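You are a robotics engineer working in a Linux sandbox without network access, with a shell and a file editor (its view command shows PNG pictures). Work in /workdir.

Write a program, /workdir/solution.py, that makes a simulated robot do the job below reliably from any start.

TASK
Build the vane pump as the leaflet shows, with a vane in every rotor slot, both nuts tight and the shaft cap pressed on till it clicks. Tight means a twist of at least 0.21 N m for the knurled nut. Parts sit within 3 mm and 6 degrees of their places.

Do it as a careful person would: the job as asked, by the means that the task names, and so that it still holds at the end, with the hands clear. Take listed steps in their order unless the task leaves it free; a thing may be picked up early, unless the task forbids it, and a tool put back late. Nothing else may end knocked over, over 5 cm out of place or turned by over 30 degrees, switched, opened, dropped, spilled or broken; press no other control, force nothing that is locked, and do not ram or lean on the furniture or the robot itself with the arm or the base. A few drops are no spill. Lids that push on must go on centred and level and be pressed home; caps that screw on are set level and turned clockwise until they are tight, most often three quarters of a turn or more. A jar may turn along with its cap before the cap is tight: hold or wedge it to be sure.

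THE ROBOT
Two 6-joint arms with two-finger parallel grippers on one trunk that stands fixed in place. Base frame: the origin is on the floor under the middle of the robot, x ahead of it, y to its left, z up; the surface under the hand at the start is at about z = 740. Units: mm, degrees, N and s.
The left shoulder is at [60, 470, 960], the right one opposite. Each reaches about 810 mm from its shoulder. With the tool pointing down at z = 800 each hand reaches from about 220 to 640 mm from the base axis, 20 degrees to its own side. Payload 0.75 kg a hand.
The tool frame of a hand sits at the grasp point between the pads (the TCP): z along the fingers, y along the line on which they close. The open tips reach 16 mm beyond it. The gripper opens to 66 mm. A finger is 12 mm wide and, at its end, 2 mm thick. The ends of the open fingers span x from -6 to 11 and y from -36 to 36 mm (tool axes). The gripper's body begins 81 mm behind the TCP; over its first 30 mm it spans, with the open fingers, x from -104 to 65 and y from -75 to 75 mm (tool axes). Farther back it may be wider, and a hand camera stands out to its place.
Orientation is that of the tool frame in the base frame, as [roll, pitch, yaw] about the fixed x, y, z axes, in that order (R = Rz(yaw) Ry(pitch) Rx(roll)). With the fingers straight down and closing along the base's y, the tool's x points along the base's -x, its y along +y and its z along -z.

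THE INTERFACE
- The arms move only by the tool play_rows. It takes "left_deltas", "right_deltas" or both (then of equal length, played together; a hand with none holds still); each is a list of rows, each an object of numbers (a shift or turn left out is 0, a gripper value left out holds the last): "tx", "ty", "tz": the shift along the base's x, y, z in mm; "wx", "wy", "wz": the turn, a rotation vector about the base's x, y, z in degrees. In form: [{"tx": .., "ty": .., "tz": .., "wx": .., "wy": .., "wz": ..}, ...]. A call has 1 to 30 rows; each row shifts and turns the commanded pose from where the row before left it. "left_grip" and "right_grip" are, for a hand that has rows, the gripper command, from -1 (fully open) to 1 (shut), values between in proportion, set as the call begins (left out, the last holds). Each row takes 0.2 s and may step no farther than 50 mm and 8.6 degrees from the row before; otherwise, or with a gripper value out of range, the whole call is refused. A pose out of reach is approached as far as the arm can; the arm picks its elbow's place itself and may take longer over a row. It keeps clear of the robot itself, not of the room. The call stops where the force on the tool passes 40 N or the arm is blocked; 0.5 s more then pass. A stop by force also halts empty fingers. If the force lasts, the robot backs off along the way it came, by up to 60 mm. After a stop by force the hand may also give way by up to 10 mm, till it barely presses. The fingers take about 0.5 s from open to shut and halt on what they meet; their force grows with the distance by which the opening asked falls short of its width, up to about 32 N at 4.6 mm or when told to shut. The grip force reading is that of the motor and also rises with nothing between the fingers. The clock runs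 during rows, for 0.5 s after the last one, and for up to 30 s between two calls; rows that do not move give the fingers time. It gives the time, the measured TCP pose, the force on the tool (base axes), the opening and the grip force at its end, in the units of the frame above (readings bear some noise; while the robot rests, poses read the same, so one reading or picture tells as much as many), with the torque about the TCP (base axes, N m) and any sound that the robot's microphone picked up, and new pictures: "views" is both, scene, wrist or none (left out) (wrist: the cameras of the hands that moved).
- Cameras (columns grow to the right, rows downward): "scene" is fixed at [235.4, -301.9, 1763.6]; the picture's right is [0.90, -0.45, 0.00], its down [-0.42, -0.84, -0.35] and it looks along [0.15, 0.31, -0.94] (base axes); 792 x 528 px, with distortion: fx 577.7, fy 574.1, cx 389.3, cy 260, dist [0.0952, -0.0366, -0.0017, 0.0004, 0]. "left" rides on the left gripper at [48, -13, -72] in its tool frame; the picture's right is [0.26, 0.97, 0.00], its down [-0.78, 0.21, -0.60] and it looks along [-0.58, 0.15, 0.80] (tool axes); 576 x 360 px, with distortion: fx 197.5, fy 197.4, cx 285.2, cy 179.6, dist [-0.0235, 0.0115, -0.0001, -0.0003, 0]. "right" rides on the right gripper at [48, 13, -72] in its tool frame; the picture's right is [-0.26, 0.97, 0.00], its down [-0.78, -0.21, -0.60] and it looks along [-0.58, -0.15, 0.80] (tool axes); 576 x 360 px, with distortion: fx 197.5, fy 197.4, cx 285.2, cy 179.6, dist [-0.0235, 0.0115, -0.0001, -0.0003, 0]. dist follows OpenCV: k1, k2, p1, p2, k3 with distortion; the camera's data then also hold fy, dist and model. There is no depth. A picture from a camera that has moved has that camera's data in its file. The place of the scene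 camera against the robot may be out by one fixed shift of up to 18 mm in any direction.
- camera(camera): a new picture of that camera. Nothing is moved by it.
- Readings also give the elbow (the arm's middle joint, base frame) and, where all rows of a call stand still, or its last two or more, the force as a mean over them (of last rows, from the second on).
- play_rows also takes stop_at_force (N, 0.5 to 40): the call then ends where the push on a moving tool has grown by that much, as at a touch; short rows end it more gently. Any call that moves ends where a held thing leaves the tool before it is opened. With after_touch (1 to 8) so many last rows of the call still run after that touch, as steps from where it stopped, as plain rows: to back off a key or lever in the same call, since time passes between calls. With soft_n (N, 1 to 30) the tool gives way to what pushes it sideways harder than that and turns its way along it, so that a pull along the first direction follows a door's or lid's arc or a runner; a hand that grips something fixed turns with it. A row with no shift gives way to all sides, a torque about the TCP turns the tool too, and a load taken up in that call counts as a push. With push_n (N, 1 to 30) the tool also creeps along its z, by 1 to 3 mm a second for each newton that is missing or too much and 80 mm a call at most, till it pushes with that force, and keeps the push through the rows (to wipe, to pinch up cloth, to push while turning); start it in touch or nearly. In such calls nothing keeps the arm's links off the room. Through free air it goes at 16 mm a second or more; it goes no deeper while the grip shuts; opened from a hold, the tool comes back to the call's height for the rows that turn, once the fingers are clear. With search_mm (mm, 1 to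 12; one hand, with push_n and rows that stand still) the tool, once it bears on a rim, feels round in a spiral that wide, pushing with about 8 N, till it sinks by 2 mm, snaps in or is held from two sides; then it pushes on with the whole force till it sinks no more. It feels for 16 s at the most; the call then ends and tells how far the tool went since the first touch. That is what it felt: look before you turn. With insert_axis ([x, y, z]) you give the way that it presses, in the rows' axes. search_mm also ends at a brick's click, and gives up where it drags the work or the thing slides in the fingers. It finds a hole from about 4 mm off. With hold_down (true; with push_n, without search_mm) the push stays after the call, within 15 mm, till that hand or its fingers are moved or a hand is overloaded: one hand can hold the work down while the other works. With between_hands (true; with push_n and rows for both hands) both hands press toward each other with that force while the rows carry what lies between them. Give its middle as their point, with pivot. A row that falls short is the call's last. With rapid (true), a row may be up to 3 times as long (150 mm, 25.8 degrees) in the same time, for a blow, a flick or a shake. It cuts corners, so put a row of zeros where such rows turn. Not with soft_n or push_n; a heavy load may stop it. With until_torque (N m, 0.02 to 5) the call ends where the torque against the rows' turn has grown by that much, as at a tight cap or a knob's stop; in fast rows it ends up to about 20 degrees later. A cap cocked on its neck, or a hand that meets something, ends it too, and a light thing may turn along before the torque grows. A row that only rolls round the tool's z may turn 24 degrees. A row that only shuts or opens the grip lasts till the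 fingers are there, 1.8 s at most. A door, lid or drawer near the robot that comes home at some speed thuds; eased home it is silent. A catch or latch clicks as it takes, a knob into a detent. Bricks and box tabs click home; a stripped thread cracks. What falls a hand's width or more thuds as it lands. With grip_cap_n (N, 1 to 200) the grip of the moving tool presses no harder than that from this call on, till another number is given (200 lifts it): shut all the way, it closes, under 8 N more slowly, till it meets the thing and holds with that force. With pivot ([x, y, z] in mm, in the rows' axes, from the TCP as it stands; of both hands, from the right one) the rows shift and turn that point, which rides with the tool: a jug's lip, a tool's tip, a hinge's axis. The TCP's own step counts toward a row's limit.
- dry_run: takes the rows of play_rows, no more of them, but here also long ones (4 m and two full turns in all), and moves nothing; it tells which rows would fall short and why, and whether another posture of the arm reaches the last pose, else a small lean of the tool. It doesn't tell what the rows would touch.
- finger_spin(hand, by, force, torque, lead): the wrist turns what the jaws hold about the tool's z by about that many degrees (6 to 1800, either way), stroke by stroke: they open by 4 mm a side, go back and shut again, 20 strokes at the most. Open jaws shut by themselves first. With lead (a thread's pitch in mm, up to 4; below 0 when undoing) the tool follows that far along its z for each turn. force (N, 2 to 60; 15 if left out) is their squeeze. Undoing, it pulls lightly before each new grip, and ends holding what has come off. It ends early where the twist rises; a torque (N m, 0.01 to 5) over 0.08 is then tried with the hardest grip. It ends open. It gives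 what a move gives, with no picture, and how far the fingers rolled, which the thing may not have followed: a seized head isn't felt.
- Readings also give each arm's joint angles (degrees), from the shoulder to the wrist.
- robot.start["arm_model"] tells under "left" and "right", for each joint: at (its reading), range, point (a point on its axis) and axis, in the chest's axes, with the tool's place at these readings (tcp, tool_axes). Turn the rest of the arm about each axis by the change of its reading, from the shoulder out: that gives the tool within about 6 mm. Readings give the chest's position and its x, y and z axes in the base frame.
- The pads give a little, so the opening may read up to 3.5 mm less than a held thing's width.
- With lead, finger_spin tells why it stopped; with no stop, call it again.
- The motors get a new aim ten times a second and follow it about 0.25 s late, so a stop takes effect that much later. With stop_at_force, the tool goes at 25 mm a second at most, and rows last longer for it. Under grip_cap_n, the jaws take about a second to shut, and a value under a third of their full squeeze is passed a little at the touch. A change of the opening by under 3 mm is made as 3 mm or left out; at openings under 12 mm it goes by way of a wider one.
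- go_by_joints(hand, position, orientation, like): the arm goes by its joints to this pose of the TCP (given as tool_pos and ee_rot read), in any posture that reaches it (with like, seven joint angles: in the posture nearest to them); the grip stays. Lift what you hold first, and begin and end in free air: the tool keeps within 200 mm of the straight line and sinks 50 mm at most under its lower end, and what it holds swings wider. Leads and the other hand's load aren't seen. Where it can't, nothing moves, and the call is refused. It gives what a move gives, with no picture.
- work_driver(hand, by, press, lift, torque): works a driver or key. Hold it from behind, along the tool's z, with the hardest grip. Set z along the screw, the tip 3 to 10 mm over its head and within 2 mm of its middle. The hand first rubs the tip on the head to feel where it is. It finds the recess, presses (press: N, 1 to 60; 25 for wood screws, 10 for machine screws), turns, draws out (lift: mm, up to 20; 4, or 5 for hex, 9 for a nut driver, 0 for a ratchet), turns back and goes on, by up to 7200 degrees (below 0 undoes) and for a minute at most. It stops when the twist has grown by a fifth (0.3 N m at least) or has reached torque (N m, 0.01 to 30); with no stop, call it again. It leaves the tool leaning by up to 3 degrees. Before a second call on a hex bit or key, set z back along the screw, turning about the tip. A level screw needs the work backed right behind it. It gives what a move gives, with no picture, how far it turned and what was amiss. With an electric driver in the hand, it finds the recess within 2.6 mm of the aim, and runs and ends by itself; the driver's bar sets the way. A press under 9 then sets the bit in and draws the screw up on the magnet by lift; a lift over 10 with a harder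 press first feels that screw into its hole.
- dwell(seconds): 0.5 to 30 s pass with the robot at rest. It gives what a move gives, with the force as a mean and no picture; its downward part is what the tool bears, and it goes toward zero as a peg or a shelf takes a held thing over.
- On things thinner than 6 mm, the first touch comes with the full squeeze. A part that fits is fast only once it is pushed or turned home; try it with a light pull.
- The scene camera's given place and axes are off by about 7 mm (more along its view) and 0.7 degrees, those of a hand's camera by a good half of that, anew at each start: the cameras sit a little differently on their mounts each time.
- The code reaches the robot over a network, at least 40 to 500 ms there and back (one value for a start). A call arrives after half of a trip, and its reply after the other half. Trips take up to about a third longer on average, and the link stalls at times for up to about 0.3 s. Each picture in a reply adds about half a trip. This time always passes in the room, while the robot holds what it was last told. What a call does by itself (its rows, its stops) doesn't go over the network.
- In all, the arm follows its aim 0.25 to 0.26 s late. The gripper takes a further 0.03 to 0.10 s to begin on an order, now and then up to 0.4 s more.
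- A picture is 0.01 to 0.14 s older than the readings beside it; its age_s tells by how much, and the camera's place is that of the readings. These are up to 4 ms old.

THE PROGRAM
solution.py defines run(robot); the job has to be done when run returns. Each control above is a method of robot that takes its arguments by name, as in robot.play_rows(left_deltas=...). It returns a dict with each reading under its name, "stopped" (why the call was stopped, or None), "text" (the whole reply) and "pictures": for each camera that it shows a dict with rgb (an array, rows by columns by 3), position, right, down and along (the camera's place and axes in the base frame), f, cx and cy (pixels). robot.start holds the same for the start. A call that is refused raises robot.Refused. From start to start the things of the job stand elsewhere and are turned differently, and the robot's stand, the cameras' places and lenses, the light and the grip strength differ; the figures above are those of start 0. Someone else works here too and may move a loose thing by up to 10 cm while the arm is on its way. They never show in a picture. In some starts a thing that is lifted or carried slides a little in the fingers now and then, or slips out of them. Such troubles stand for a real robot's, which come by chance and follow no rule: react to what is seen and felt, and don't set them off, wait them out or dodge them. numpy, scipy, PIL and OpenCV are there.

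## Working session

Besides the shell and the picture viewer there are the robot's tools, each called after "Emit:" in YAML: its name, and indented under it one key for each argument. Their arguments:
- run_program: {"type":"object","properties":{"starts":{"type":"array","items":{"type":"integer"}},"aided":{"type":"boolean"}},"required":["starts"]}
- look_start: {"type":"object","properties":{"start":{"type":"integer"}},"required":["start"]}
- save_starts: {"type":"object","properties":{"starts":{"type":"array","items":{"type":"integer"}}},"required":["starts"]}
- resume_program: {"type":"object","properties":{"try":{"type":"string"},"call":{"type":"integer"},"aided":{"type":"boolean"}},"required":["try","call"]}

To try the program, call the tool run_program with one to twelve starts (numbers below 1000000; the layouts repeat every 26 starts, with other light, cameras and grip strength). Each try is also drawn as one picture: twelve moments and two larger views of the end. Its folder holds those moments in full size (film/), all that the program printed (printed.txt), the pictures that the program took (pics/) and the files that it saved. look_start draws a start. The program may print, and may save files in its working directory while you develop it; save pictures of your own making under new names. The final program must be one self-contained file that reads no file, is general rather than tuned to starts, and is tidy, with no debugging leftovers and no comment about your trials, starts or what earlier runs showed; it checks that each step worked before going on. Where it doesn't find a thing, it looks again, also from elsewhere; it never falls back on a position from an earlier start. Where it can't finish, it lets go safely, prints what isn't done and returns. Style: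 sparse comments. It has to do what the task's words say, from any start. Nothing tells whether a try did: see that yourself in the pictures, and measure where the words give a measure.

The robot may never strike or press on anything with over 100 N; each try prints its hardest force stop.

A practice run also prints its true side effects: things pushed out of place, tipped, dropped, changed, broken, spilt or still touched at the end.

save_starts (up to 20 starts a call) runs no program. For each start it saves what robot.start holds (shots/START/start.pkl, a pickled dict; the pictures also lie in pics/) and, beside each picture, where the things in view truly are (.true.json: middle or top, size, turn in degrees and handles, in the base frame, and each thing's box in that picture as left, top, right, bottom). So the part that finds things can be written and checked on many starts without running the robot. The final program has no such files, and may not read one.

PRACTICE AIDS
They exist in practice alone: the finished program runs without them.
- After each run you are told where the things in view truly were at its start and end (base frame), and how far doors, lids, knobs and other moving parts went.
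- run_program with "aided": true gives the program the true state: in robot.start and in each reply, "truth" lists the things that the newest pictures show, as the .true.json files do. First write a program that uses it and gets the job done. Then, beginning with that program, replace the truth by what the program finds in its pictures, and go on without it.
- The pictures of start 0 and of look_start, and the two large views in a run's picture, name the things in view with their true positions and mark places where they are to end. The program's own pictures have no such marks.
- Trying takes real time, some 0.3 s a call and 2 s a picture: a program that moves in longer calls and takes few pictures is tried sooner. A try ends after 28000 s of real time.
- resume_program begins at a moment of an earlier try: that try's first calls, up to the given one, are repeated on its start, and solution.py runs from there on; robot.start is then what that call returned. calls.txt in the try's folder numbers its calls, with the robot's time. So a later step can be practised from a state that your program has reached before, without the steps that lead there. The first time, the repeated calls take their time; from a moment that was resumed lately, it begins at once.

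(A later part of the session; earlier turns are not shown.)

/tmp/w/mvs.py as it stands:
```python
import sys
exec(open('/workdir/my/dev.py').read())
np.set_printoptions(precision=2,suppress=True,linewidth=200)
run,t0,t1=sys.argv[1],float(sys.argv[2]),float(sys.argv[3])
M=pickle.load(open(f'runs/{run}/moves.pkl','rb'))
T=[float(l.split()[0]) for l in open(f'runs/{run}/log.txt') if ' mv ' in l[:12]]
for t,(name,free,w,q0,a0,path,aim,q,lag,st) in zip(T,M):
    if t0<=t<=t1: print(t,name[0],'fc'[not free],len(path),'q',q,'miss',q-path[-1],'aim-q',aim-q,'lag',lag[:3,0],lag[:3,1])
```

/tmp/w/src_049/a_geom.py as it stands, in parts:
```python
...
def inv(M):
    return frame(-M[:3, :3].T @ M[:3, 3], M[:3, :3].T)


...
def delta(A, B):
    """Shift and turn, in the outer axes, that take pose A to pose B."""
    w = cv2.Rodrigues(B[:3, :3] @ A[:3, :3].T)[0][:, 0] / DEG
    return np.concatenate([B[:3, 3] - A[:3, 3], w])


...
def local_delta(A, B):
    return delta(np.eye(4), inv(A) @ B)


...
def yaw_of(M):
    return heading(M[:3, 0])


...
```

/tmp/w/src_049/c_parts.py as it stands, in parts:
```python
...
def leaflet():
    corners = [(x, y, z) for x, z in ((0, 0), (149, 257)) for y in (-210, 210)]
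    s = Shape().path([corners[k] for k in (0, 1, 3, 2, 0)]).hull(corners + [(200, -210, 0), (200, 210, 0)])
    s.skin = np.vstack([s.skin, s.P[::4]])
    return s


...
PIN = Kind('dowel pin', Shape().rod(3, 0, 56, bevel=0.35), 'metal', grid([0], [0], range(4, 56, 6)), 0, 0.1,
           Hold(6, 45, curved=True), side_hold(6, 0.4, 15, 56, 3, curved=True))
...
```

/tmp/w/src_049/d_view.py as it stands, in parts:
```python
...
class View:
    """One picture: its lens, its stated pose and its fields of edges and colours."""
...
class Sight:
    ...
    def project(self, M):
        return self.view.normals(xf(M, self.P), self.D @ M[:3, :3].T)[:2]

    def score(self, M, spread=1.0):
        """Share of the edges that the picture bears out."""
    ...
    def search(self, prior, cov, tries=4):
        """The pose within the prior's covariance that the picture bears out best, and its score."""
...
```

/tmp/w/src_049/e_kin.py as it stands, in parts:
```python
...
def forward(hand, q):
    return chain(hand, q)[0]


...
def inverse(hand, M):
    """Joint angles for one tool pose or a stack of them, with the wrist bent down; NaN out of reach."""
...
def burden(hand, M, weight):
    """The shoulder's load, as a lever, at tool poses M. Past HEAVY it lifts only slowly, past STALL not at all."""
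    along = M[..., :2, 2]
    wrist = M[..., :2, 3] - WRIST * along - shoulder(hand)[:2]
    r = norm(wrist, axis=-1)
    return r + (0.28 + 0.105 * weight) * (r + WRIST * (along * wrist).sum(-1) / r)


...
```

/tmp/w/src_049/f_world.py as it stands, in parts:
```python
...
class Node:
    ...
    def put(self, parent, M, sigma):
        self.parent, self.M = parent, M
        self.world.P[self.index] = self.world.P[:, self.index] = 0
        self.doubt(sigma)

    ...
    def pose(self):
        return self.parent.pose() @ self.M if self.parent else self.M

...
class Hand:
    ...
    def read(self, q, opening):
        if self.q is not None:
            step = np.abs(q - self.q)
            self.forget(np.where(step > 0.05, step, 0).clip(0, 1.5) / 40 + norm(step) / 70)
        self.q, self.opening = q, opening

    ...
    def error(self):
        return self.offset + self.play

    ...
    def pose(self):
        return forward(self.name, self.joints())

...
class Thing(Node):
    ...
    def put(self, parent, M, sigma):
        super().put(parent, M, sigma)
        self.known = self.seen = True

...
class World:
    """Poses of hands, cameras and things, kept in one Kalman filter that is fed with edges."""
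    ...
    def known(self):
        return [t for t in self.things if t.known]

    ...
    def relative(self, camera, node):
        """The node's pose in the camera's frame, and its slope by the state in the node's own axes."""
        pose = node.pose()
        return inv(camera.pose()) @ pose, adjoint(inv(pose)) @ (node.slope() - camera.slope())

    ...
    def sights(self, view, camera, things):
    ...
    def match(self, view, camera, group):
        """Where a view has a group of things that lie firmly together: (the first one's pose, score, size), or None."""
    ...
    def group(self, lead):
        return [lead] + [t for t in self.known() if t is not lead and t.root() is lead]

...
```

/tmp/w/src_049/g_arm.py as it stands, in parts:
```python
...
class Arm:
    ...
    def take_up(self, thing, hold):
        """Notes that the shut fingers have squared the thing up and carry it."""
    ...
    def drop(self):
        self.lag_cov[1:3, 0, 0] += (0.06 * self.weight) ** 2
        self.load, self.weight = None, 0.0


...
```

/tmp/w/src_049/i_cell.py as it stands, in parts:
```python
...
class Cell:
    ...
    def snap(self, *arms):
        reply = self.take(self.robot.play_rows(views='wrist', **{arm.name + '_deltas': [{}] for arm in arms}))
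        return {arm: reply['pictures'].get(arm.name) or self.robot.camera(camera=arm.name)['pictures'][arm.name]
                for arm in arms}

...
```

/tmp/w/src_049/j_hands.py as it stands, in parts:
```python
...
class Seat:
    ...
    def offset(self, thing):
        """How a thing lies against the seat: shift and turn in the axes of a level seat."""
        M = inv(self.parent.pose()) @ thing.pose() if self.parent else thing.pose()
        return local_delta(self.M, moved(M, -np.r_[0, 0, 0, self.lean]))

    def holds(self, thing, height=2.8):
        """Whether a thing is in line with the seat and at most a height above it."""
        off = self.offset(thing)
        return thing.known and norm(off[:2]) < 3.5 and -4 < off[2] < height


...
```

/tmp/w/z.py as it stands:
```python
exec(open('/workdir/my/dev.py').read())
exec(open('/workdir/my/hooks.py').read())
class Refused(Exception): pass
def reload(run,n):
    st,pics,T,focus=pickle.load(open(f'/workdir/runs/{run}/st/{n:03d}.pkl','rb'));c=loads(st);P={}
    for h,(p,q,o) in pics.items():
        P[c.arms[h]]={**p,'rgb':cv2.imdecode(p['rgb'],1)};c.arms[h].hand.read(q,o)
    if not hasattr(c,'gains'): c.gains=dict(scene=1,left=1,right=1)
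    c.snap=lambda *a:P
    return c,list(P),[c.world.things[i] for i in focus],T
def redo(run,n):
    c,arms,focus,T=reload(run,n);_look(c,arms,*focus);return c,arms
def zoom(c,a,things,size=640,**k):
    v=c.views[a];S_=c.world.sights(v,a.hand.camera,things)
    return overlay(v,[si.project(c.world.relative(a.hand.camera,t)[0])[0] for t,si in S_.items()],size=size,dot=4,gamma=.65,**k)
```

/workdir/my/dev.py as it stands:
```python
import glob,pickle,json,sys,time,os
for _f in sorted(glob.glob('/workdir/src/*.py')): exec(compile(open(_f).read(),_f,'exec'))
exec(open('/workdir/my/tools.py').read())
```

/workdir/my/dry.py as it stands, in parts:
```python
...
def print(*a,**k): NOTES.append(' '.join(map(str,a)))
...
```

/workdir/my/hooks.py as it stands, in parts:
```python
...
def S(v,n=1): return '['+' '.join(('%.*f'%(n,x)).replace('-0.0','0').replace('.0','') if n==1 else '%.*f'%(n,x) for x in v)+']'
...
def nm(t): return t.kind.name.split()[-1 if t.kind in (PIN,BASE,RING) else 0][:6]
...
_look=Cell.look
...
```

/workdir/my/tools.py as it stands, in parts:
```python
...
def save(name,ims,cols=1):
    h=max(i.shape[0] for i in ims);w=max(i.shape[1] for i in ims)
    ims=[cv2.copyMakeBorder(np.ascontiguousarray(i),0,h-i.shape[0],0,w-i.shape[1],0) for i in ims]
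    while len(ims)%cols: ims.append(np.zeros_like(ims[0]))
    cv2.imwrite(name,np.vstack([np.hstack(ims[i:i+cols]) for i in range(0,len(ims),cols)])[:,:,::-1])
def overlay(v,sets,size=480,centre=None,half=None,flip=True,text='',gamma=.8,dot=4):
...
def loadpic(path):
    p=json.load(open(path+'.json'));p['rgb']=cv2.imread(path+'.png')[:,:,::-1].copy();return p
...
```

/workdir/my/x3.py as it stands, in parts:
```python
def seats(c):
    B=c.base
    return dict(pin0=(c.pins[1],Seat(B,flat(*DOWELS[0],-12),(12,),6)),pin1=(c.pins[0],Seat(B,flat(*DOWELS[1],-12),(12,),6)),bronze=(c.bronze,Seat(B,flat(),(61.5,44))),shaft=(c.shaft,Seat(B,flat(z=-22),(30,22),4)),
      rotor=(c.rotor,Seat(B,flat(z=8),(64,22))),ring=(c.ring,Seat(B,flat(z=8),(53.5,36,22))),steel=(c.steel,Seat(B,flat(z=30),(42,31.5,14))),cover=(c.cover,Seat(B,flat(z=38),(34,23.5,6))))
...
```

View /workdir/my/a.png

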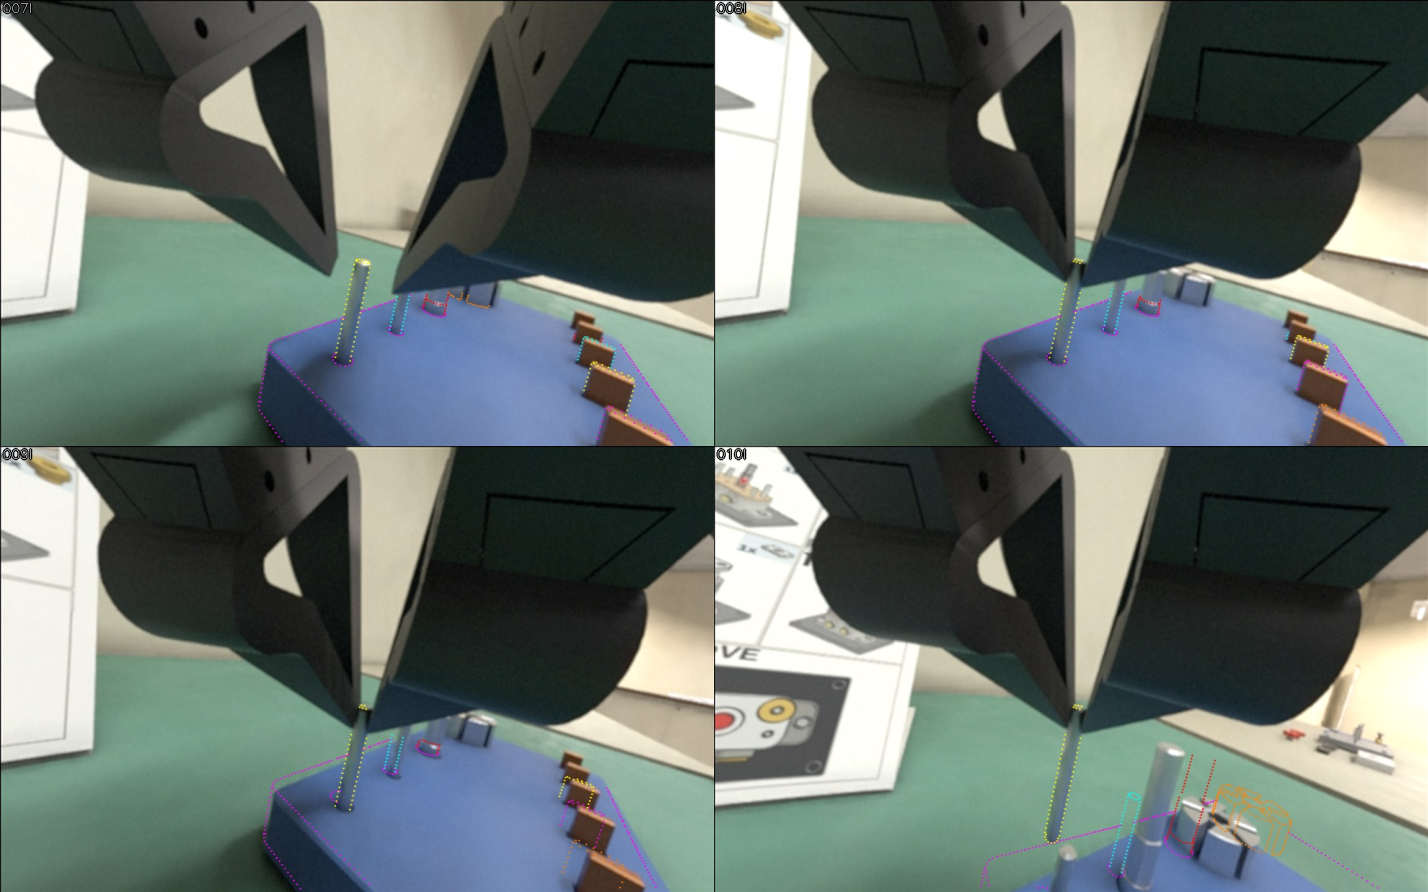

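```bash
cd /workdir && export OMP_NUM_THREADS=1; python /tmp/w/mvs.py 050_start1019 60 83 | cut -c1-220; python - <<'E'
exec(open('/workdir/my/dev.py').read())
import pickle
M=pickle.load(open('/workdir/runs/050_start1019/moves.pkl','rb'))
for name,free,w,q0,a0,path,aim,q,lag,st in M:
    if name=='left' and abs(forward(name,q0)[2,3]-813)<8: print(burden(name,forward(name,q0),w),q0.round(1),path.round(1));break
E
grep -h "PRINT\|STOPPED" runs/04[0-8]_*/log.txt | sed 's/^ *[0-9.]* //; s/vane [0-9]/vane N/; s/pin [0-9]/pin N/; s/nut [0-9]/nut N/' | cut -c1-100| sort | uniq -c | sort -rn | head -40
```

```text
61.4 l f 8 q [ 48.43  51.73  60.53  36.04  24.64 -50.47] miss [ 0.32  0.02 -0.17 -0.65  0.48  0.41] aim-q [-0.25 -0.64  0.2   0.88 -0.66 -0.62] lag [-0.02 -1.31 -0.42] [0.09 0.88 0.45]
65.3 l f 5 q [ 49.26  64.41  41.2   27.57  29.58 -40.  ] miss [-0.28 -0.43  0.79  1.1  -0.32 -1.2 ] aim-q [ 0.32 -0.27 -1.66 -1.28  0.48  1.4 ] lag [-0.03 -1.32 -0.42] [0.07 0.88 0.45]
67.5 l f 2 q [ 49.71  65.9   38.61  25.21  30.57 -37.86] miss [ 0.07  0.06 -0.31 -0.82  0.21  0.73] aim-q [-0.   -0.56 -0.84  0.52 -0.01 -0.41] lag [-0.02 -1.19 -0.69] [0.08 0.89 0.46]
68.9 l c 3 q [ 49.66  67.06  38.8   27.04  29.44 -39.69] miss [ 0.04 -0.07  0.07  0.06  0.04 -0.01] aim-q [-0.12 -0.45 -0.23  0.24 -0.28 -0.24] lag [-0.03 -1.2  -0.61] [0.08 0.89 0.46]
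74.4 l f 6 q [ 49.63  66.22  38.52  24.11  33.17 -36.67] miss [ 0.    2.94 -0.16 -0.11  0.21 -0.13] aim-q [-0.08 -5.25 -0.91 -0.11 -0.04  0.39] lag [-0.03 -1.2  -0.61] [0.08 0.89 0.46]
78.1 l f 16 q [ 46.02  58.99  49.46  30.83  38.34 -48.04] miss [ 21.9   29.52 -45.65 -31.22  -7.86  53.78] aim-q [-0.05 -1.63 -0.18  0.03 -0.13  0.09] lag [-0.03 -1.2  -0.61] [0.08 0.89 0.46]
81.4 l f 9 q [ 54.68  60.23  42.3  -11.33  29.28  11.42] miss [ 0.06  0.03  0.08  0.2   0.18 -0.18] aim-q [-0.01 -0.56 -0.24 -0.43 -0.43  0.43] lag [-0.03 -1.2  -0.61] [0.08 0.89 0.46]
82.4 l f 1 q [ 54.41  60.47  42.54 -11.22  28.56  11.14] miss [-0.09 -0.19  0.04  0.58  0.28 -0.68] aim-q [-0.01 -0.35 -0.24 -0.82 -0.54  0.95] lag [-0.03 -1.22 -0.64] [0.08 0.89 0.45]
793.5754579566758 [ 49.7  65.9  38.6  25.2  30.6 -37.9] [[ 49.7  66.3  38.7  25.8  30.2 -38.5]
 [ 49.7  66.7  38.7  26.4  29.8 -39.1]
 [ 49.6  67.1  38.7  27.   29.4 -39.7]]
      6 PRINT tightening nut N: the fingers have lost the nut
      5 PRINT fitting vane N: no hand can take the vane to its place
      5 PRINT fitting the steel plate: the steel plate does not go in
      5 PRINT fitting the shaft: tossed
      5 PRINT fitting the shaft: the right hand cannot reach where it has to go
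      5 PRINT fitting the rotor: no hand can take the rotor to its place
      5 PRINT fitting the bronze plate: tossed
      5 PRINT fitting the bronze plate: no hand can take the bronze plate to its place
      4 _recover(c,t);log('PRINT FOUND',t.known,S(t.middle(),0),'t%d'%tilt_of(t.pose()),true_of(t.kind.name,
      4 PRINT tightening nut N: the nut has slipped from the fingers
      4 PRINT fitting the rotor: tossed
      4 PRINT fitting the rotor: the rotor has slipped from the fingers
      4 PRINT FOUND True [601 32 751] t0 TRUE [608 30 751] yaw -24 tilt 180
      3 STOPPED play_rows stopped in row 6 (right hand): the held thing left the tool; the commanded pose is
      3 PRINT fitting the steel plate: tossed
      3 PRINT fitting the shaft: the shaft is not where it was
      3 PRINT fitting the shaft: no hand can take the shaft to its place
      3 PRINT fitting the cam ring: tossed
      3 PRINT fitting the bronze plate: the bronze plate has slipped from the fingers
      3 PRINT FOUND True [668 84 742] t2 TRUE [668 87 744] yaw -2 tilt 180
      2 STOPPED play_rows stopped in row 6 (left hand): the held thing left the tool; the commanded pose is 
      2 PRINT tightening nut N: tossed
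      2 PRINT tightening nut N: the nut does not go in
      2 PRINT fitting the rotor: the rotor is not where it was
      2 PRINT fitting the cover: tossed
      2 PRINT fitting the cam ring: the left hand was stopped on its way
      2 PRINT fitting the cam ring: the cam ring does not go in
      2 PRINT fitting the cam ring: flipped
      2 PRINT FOUND True [497 1 825] t1 TRUE [497 1 834] yaw 31 tilt 89
      2 PRINT FOUND True [497 1 825] t0 TRUE [497 1 834] yaw 31 tilt 89
      1 STOPPED play_rows stopped in row 8 (left hand): the held thing left the tool; the commanded pose is 
      1 STOPPED play_rows stopped in row 7 (right hand): the held thing left the tool; the commanded pose is
      1 STOPPED play_rows stopped in row 7 (left hand): the held thing left the tool; the commanded pose is 
      1 STOPPED play_rows stopped in row 4 (left hand): the held thing left the tool; the commanded pose is 
      1 STOPPED play_rows stopped in row 21 (right hand): the held thing left the tool; the commanded pose i
      1 STOPPED play_rows stopped in row 16 (left hand): the held thing left the tool; the commanded pose is
      1 STOPPED play_rows stopped in row 13 (right hand): the force on the tool passed its limit at 40 N (th
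      1 STOPPED play_rows stopped in row 12 (left hand): the force on the tool passed its limit at 40 N (the
      1 PRINT tightening nut N: the nut is not where it was
      1 PRINT tightening nut N: the nut is not on its seat
```

```bash
cd /workdir && export OMP_NUM_THREADS=1; cat > /tmp/w/r1019.py <<'E'
exec(open('/tmp/w/z.py').read())
log=lambda *a:print(*a)
R='runs/049_start1019/pics/'
mount={}
for n in (4,5):
    c,arms,f,T=reload('050_start1019',n);a=arms[0];p=c.snap(a)[a];mount[a.name]=inv(forward(a.name,a.hand.q))@View(p).pose
c,arms,f,T=reload('050_start1019',7)
def feed(n,names,openings):
    P={}
    for h in names:
        p=loadpic(R+'%03d_%s'%(n,h));a=c.arms[h];a.hand.read(inverse(h,View(p).pose@inv(mount[h])),openings[h]);P[a]=p
    c.snap=lambda *a:P;return list(P)
L=c.arms['left'];pin=c.pins[0];seat=c.seats[pin]
_look(c,feed(43,['left'],dict(left=24)),pin);print(pin.score)
O=dict(left=4.6,right=66)
feed(47,['left'],O);L.take_up(pin,PIN.holds[0])
obs=World.observe
def observe(w,view,camera,group,least,*wid):
    p=L.pose();M=pin.M.copy();m=w.match(view,camera,group);r=obs(w,view,camera,group,least,*wid)
    if group[0] in (pin,c.base): print('     ',camera.parent.name[0],nm(group[0]),m and '%.2f/%d'%m[1:],r,'%.2f'%group[0].score,'hand',S(delta(p,L.pose())),'pin',S(local_delta(M,pin.M)))
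    return r
World.observe=observe
ims=[]
for n in (47,50,53,57,59,62,65,69,72,75,77,79,82,85)[:int(sys.argv[1])]:
    arms=feed(n,['left','right'][:1+(n>53)],O)
    _look(c,arms,*[c.base]*(n>50),jolt=3 if n>70 else 1)
    print(n,'off',S(seat.offset(pin)),'err',S(L.hand.error()))
    if n>=57:
        ims+=[zoom(c,a,[pin,c.base],size=380,text=str(n)) for a in arms]
save('my/a.png',ims[:12],4)
E
rm -f my/a.png; python /tmp/w/r1019.py 14
```

```text
0.6411842578808816
      l pin 0.58/28 True 0.61 hand [0 0 0 0 0 0] pin [-0.2 0.1 -0.7 0.1 0.1 0]
47 off [254.9 18 -41.2 0.1 0.2 -6.6] err [-0.5 -0.1 0 2.2 -0.6 1.5]
      l pin 0.74/50 True 0.73 hand [0 0 0 0 0 0] pin [0.6 0.9 0 0.7 -0.5 0]
50 off [255.7 19.3 -1.2 0.8 -0.1 -6.5] err [-0.4 -0.2 0 2.1 -0.5 1.5]
      l pin 0.48/50 True 0.50 hand [0 0 0 0 0 0] pin [0.7 1 0.2 1 -0.8 0]
      l body 0.74/206 True 0.76 hand [-1.2 0 0.3 0.1 0.3 0.2] pin [0 0 0 0 0 0]
53 off [2.3 -0.9 35.9 0.5 -0.9 -39.8] err [-0.2 -0.2 0 2 -0.4 1.9]
      l pin 0.55/48 True 0.54 hand [0 0 0 0 0 0] pin [0.1 0.2 0.1 0.1 -0.1 0]
      l body 0.74/219 True 0.74 hand [-0.2 0.1 0.2 0 0 0] pin [0 0 0 0 0 0]
      r body 0.67/278 True 0.70 hand [-0.4 -1.3 0 0 0 0.2] pin [0 0 0 0 0 0]
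      r pin 0.40/32 False 0.54 hand [0 0 0 0 0 0] pin [0 0 0 0 0 0]
57 off [0.6 -0.6 33.4 0.2 -0.7 -39.5] err [0 -0.2 0.1 2 -0.7 2.2]
      l pin 0.50/47 True 0.51 hand [0 0 0 0 0 0] pin [0 0.3 -0.1 0.3 0.1 0]
      l body 0.75/226 True 0.75 hand [0.1 0.1 -0.6 0 -0.1 -0.1] pin [0 0 0 0 0 0]
      r body 0.71/278 True 0.72 hand [0 -0.2 0 0 0 0] pin [0 0 0 0 0 0]
      r pin 0.45/32 False 0.51 hand [0 0 0 0 0 0] pin [0 0 0 0 0 0]
59 off [-1.4 2.7 23.3 0.7 0.4 -39.9] err [0 -0.2 0.1 2.1 -0.7 1.9]
      l pin 0.52/47 True 0.52 hand [0 0 0 0 0 0] pin [0.1 0.3 -0.1 0.1 0.1 0]
      l body 0.78/223 True 0.78 hand [0 0.1 0 0 -0.1 -0.1] pin [0 0 0 0 0 0]
      r body 0.70/279 True 0.73 hand [0 -0.1 0 0 0 0] pin [0 0 0 0 0 0]
      r pin 0.31/19 True 0.50 hand [0 0.1 0 0 0 0] pin [-9.2 -10.9 -3.4 -0.7 0.6 0]
62 off [-16.1 -0.9 11 -0.2 1.2 -39.6] err [0 -0.2 0.1 2.2 -0.7 1.7]
      l pin 0.26/75 False 0.00 hand [0 0 0 0 0 0] pin [0 0 0 0 0 0]
      l body 0.75/226 True 0.75 hand [0 0 0.2 -0.1 0 0.1] pin [0 0 0 0 0 0]
      r body 0.70/278 True 0.71 hand [0 0 0 0 0 0] pin [0 0 0 0 0 0]
      r pin 0.44/37 True 0.88 hand [0 0 0 0 0 0] pin [-5.6 -6.5 2.2 0.2 -0.2 0]
65 off [-9.4 -1.8 17.2 -0.4 0.1 -39.9] err [0 -0.2 0.1 2.2 -0.7 1.7]
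      l pin 0.20/88 False 0.00 hand [0 0 0 0 0 0] pin [0 0 0 0 0 0]
      l body 0.75/211 True 0.75 hand [0 -0.2 0.1 0 0 0.1] pin [0 0 0 0 0 0]
      r body 0.70/280 True 0.72 hand [0 0 0 0 0 0] pin [0 0 0 0 0 0]
      r pin 0.43/39 True 0.91 hand [0 0 0 0 0 0] pin [-6.1 -7.1 2.6 -0.2 0.2 0]
69 off [-9.6 -1.1 18.3 -0.3 0.2 -39.8] err [0 -0.2 0.1 2.2 -0.7 1.9]
      l pin 0.27/86 False 0.00 hand [0 0 0 0 0 0] pin [0 0 0 0 0 0]
      l body 0.72/188 True 0.72 hand [-0.1 -0.5 -0.1 0 0.1 0.1] pin [0 0 0 0 0 0]
      r body 0.69/279 True 0.70 hand [0 0 0 0 0 0] pin [0 0 0 0 0 0]
      r pin 0.47/43 True 0.48 hand [0 0.1 0 0 0 0] pin [-0.7 -0.5 2.2 0.2 0 -0.1]
72 off [-1.2 1.5 20 0.4 -0.1 -39.5] err [0 -0.2 0.2 2.2 -0.8 2.1]
      l pin 0.29/90 False 0.00 hand [0 0 0 0 0 0] pin [0 0 0 0 0 0]
      l body 0.72/180 True 0.72 hand [0.1 -0.1 0.1 0 -0.1 0] pin [0 0 0 0 0 0]
      r body 0.68/277 True 0.69 hand [0 0 0 0 0 0] pin [0 0 0 0 0 0]
      r pin 0.31/40 False 0.00 hand [0 0 0 0 0 0] pin [0 0 0 0 0 0]
75 off [7.8 1.7 13.6 0.6 -1 -39.3] err [0 -0.2 0.2 2.2 -0.9 2.1]
      l pin 0.32/90 False 0.00 hand [0 0 0 0 0 0] pin [0 0 0 0 0 0]
      l body 0.72/166 True 0.72 hand [-0.4 -0.1 0.1 0 0 -0.1] pin [0 0 0 0 0 0]
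      r body 0.68/278 True 0.69 hand [0 0 0 0 0 0] pin [0 0 0 0 0 0]
      r pin 0.32/39 False 0.00 hand [0 0 0 0 0 0] pin [0 0 0 0 0 0]
77 off [8.3 4.8 13.7 0.9 -0.5 -39.5] err [0.1 -0.3 0.2 2.1 -0.9 2.2]
      l pin 0.31/90 False 0.00 hand [0 0 0 0 0 0] pin [0 0 0 0 0 0]
      l body 0.73/164 True 0.72 hand [0 0 -0.1 0 -0.1 -0.1] pin [0 0 0 0 0 0]
      r body 0.69/280 True 0.70 hand [0 0 0 0 0 0] pin [0 0 0 0 0 0]
      r pin 0.26/38 False 0.00 hand [0 0 0 0 0 0] pin [0 0 0 0 0 0]
79 off [8.7 3.9 21.6 1.2 0.4 -40.1] err [0 -0.3 0.2 2 -0.9 2.2]
      l pin 0.30/90 False 0.00 hand [0 0 0 0 0 0] pin [0 0 0 0 0 0]
      l body 0.72/149 True 0.71 hand [-0.3 -0.1 0.1 0.1 -0.1 -0.1] pin [0 0 0 0 0 0]
      r body 0.69/280 True 0.70 hand [0 0 0 0 0 0] pin [0 0 0 0 0 0]
      r pin 0.21/39 False 0.00 hand [0 0 0 0 0 0] pin [0 0 0 0 0 0]
82 off [17.8 4.7 18.4 0.8 -0.3 -40.1] err [0 -0.3 0.2 1.9 -0.9 2.3]
      l pin 0.30/90 False 0.00 hand [0 0 0 0 0 0] pin [0 0 0 0 0 0]
      l body 0.72/139 True 0.73 hand [0.1 0.5 0 0.1 0 0] pin [0 0 0 0 0 0]
      r body 0.68/280 True 0.70 hand [0 0 0 0 0 0] pin [0 0 0 0 0 0]
      r pin 0.18/39 False 0.00 hand [0 0 0 0 0 0] pin [0 0 0 0 0 0]
85 off [27 7 17.8 1.3 -0.7 -40.4] err [0 -0.3 0.2 1.8 -0.8 2.2]
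```

View /workdir/my/a.png

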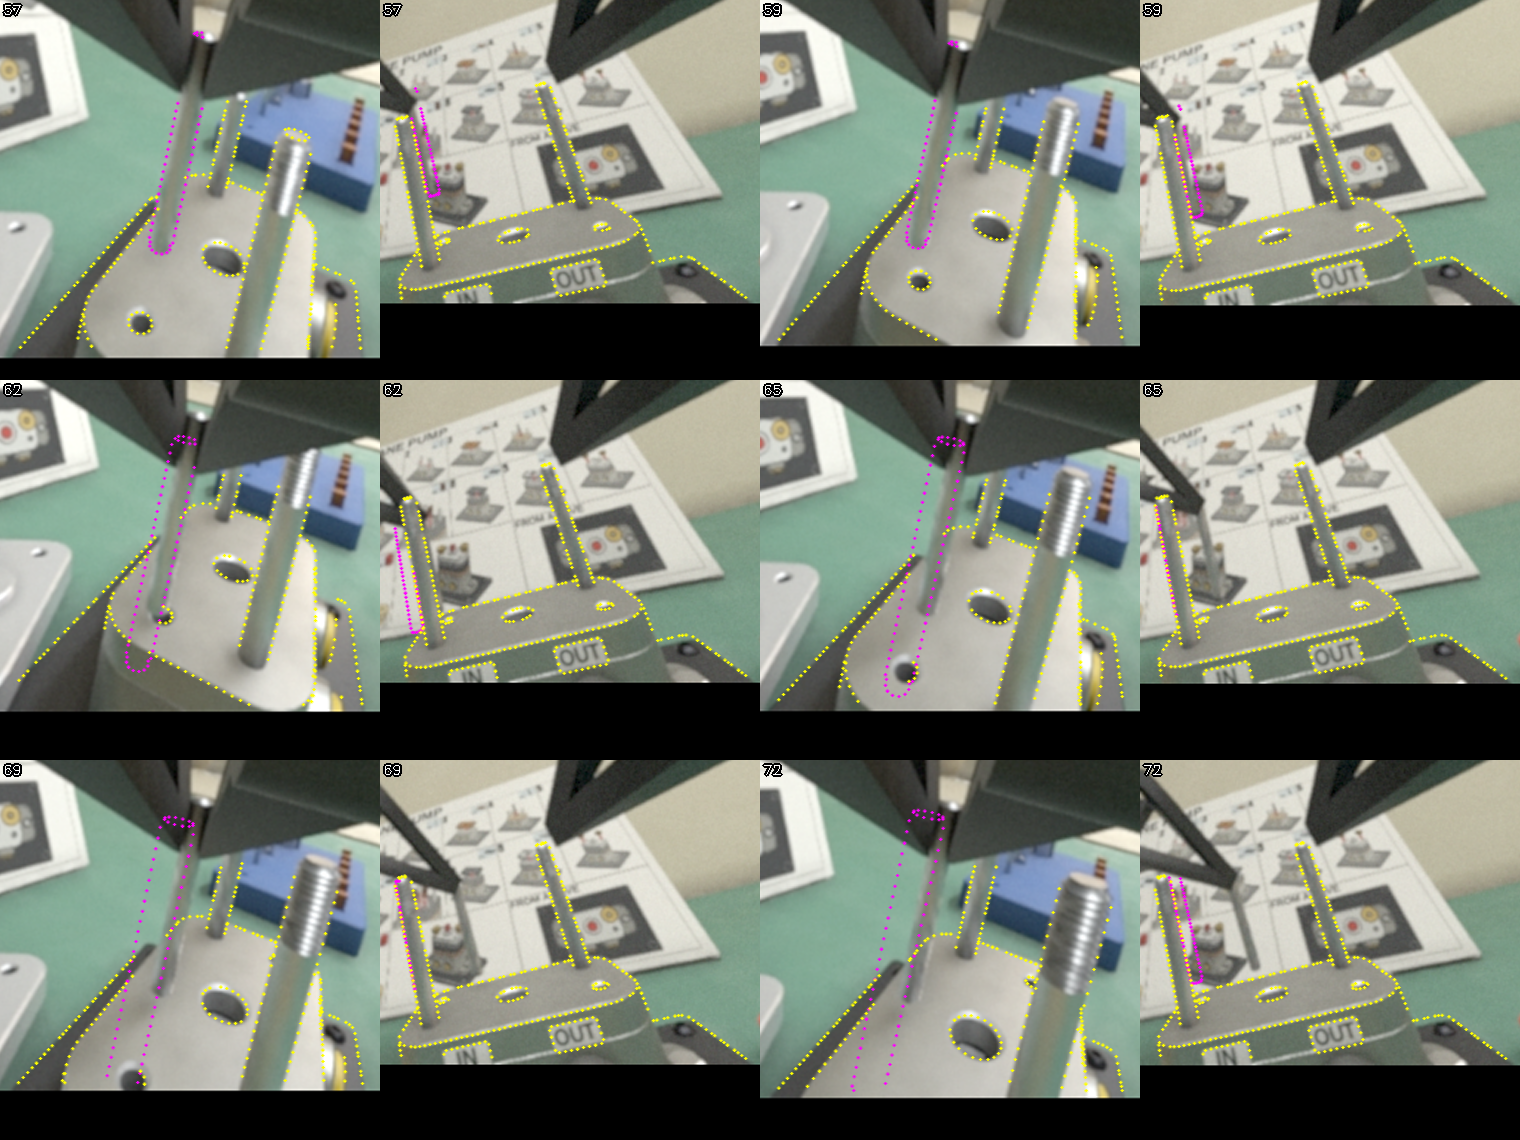

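```bash
cd /workdir && export OMP_NUM_THREADS=1; python - <<'E'
import glob,re,collections,json,numpy as np,os
D=collections.defaultdict(list)
for f in glob.glob('runs/04[1-8]_*/log.txt')+glob.glob('runs/03[5-9]_*/log.txt'):
    L=open(f).read().split('\n');last=None
    for l in L:
        m=re.search(r'look \d+ .* (pin|shaft|rotor|bronze|ring|steel|cover|nut|cap|vane):([\d.]+)/(\d+)',l)
        if m: last=m
        if ' seated ' in l and last: D[last[1]].append((float(last[2]),int(last[3])))
for k,v in D.items():
    v=np.array(v);print(k,len(v),np.percentile(v[:,0],[0,2,5,10,50]).round(2),np.percentile(v[:,1],[0,5,50]))
Z={}
for d in sorted(glob.glob('runs/*_start*')):
    s=int(d.split('start')[1]);P=sorted(p for p in glob.glob(d+'/pics/0*_scene.json') if '000_' not in p and int(p.split('/')[-1][:3])<40)
    if P and int(d[5:8])>25: j=json.load(open(P[0]));Z[s]=(round(j['position'][2]),round(j['along'][2],2),d,len(P))
print(len(Z));print(sorted(Z.items(),key=lambda z:-z[1][1])[:32])
import pickle;pickle.dump(Z,open('/tmp/w/scenes.pkl','wb'))
E
cat > /tmp/w/t.py <<'E'
exec(open('/tmp/w/z.py').read())
for n in (1,14):
    c,*_=reload('050_start1016',n)
    print([(nm(t),S(t.pose()[:3,3],0),round(yaw_of(t.pose()))) for t in c.world.known() if not t.parent])
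E
python /tmp/w/t.py
```

```text
pin 86 [0.11 0.44 0.54 0.56 0.64] [36.   47.25 58.  ]
bronze 39 [0.69 0.71 0.73 0.74 0.76] [241.  245.7 301. ]
shaft 40 [0.52 0.58 0.6  0.61 0.7 ] [69.  77.7 90. ]
rotor 40 [0.62 0.65 0.67 0.67 0.72] [177.  224.8 271.5]
ring 38 [0.58 0.62 0.65 0.66 0.7 ] [259.   268.95 291.5 ]
vane 223 [0.   0.   0.   0.   0.59] [ 0.  0. 11.]
steel 36 [0.64 0.67 0.69 0.7  0.75] [263.   267.25 294.5 ]
cover 35 [0.6  0.63 0.68 0.69 0.73] [258.  290.2 327. ]
nut 68 [0.56 0.59 0.63 0.66 0.73] [ 68.   101.05 114.5 ]
cap 33 [0.64 0.65 0.65 0.65 0.7 ] [54. 55. 61.]
60
[(1016, (1116, -0.19, 'runs/050_start1016', 3)), (160, (1103, -0.2, 'runs/036_start160', 3)), (221, (1184, -0.24, 'runs/045_start221', 3)), (1021, (1164, -0.34, 'runs/049_start1021', 1)), (207, (1405, -0.47, 'runs/039_start207', 2)), (158, (1947, -0.54, 'runs/036_start158', 5)), (202, (1578, -0.54, 'runs/039_start202', 1)), (188, (1364, -0.55, 'runs/037_start188', 2)), (140, (1565, -0.56, 'runs/034_start140', 1)), (224, (1396, -0.56, 'runs/046_start224', 1)), (183, (1388, -0.57, 'runs/037_start183', 1)), (194, (1410, -0.57, 'runs/038_start194', 1)), (197, (1552, -0.57, 'runs/038_start197', 4)), (220, (1409, -0.58, 'runs/044_start220', 1)), (196, (1628, -0.59, 'runs/039_start196', 3)), (222, (1374, -0.6, 'runs/046_start222', 3)), (229, (1668, -0.62, 'runs/046_start229', 1)), (1025, (1348, -0.62, 'runs/049_start1025', 1)), (132, (1498, -0.64, 'runs/034_start132', 1)), (134, (1431, -0.64, 'runs/034_start134', 3)), (137, (1410, -0.64, 'runs/034_start137', 1)), (161, (1431, -0.66, 'runs/036_start161', 1)), (205, (1459, -0.66, 'runs/039_start205', 2)), (215, (1417, -0.66, 'runs/040_start215', 3)), (227, (1419, -0.66, 'runs/046_start227', 3)), (190, (1714, -0.68, 'runs/037_start190', 2)), (159, (1522, -0.69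, 'runs/036_start159', 5)), (186, (1660, -0.69, 'runs/037_start186', 1)), (223, (1507, -0.7, 'runs/046_start223', 3)), (1017, (1542, -0.7, 'runs/049_start1017', 1)), (185, (1560, -0.71, 'runs/037_start185', 1)), (219, (1472, -0.71, 'runs/040_start219', 1))]
[('body', '[472 89 802]', -91), ('board', '[463 367 740]', -92), ('leafle', '[663 196 740]', -9), ('cover', '[547 335 747]', -79), ('cap', '[361 159 740]', 0)]
[('body', '[486 95 802]', -91), ('tray', '[570 -204 740]', -124), ('board', '[473 390 740]', -80), ('leafle', '[676 203 740]', -8), ('cover', '[556 339 748]', -79), ('cap', '[375 164 740]', 0)]
```

```bash
cd /workdir && export OMP_NUM_THREADS=1; cat > /tmp/w/t.py <<'E'
exec(open('/tmp/w/z.py').read())
ims=[]
for n in (4,13,21,22):
    c,arms=redo('050_start1016',n);a=arms[0];v=c.views[a]
    S_=c.world.sights(v,a.hand.camera,[c.leaflet,c.base,c.board])
    ims.append(overlay(v,[si.project(c.world.relative(a.hand.camera,t)[0])[0] for t,si in S_.items()],size=700,centre=v.size/2,half=288,dot=4,text=str(n))[131:569])
    print(S(c.leaflet.pose()[:3,3]),np.sqrt(np.diag(c.world.P[c.leaflet.index,c.leaflet.index])))
c,*_=reload('050_start1016',1);v=View(loadpic(sorted(glob.glob('runs/050_start1016/pics/*_scene.png'))[1][:-4]))
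S_=c.world.sights(v,c.world.scene,c.world.known())
ims.append(overlay(v,[si.project(c.world.relative(c.world.scene,t)[0])[0] for t,si in S_.items()],size=700,centre=v.size/2,half=260,flip=False,dot=3)[131:569])
save('my/a.png',ims,2)
E
rm -f my/a.png; python /tmp/w/t.py
```

```text
[672 200.8 740.1] [4.58 6.26 0.29 0.13 0.14 0.59]
[676 202.7 740.1] [3.52 3.41 0.29 0.13 0.14 0.52]
[668.6 210 740.1] [2.28 2.94 0.29 0.12 0.14 0.42]
[669.5 209.5 740.1] [2.25 2.93 0.29 0.12 0.14 0.42]
```

View /workdir/my/a.png

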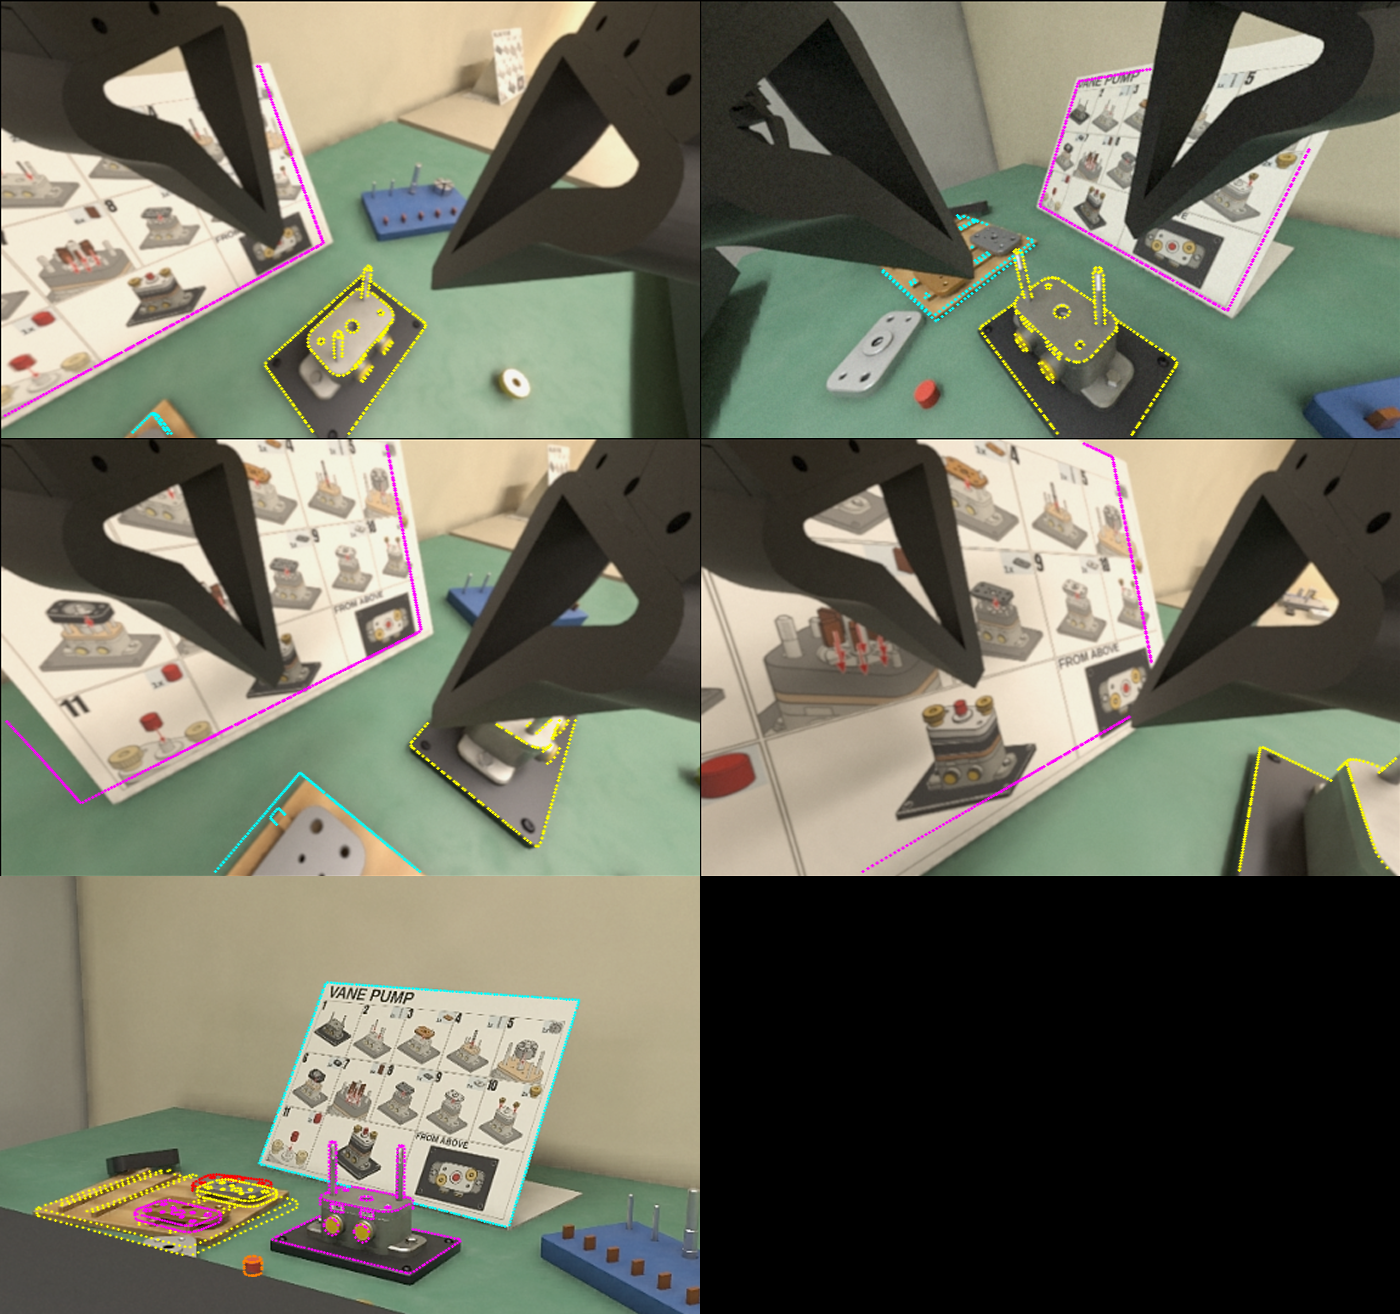

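```bash
cd /workdir && export OMP_NUM_THREADS=1; sed -i 's/^for n in (47,50,53,57,59,62,65,69,72,75,77,79,82,85)/for n in (47,50,53,57,59,62,65,69,72,75,77,79,82,85,89,91,94,96,98,101)/' /tmp/w/r1019.py; cp /tmp/w/r1019.py /tmp/w/r1019b.py; cat >> /tmp/w/r1019b.py <<'E'
L.drop();pin.put(c.base,seat.M,(0.3,0.3,1.5,0.7,0.7,0));O['left']=13
World.observe=obs
arms=feed(106,['left','right'],O)
for a,p in c.snap().items():
    c.views[a]=View(p,c.gains[a.name])
_look(c,arms,pin);print('seated',pin.score,pin.size,S(seat.offset(pin)))
for a in arms:
    s=c.world.sights(c.views[a],a.hand.camera,[pin]).get(pin);print(a.name,s and (s.size,s.score(c.world.relative(a.hand.camera,pin)[0])))
save('my/a.png',[zoom(c,a,[pin,c.base],size=500) for a in arms],2)
E
rm -f my/a.png; python /tmp/w/r1019b.py 20 | tail -12
```

```text
      l body 0.79/90 True 0.79 hand [0.1 0.2 0 0 0 0] pin [0 0 0 0 0 0]
      r body 0.68/271 True 0.71 hand [0 0 0 0 0 0] pin [0 0 0 0 0 0]
      r pin 0.42/14 True 0.52 hand [0 0.1 0.1 0 0 0] pin [-5.6 -5.9 1.6 -2.4 2.4 0]
98 off [61.1 19.7 8.7 -0.1 1.9 -34.9] err [0 -0.3 0.2 1.9 -0.8 2]
      l pin 0.32/79 False 0.00 hand [0 0 0 0 0 0] pin [0 0 0 0 0 0]
      l body 0.76/96 True 0.76 hand [0.1 -0.2 -0.3 0 0 0.1] pin [-0.1 -0.1 0 0 0 0]
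      r body 0.67/268 True 0.70 hand [0 0 0 0 0 0] pin [0 0 0 0 0 0]
      r pin 0.60/26 True 0.61 hand [0 0 0 0 0 0] pin [-0.3 -0.3 0.2 -0.3 0.3 0]
101 off [60.9 19.3 3.6 -0.3 1.7 -34.6] err [0 -0.3 0.2 2 -0.9 2]
seated 0.5004333295692954 36.04424685056797 [-0.2 -0.1 0.2 0.2 -0.7 0]
left None
right (np.float64(36.01537116751641), np.float64(0.500340312481513))
```

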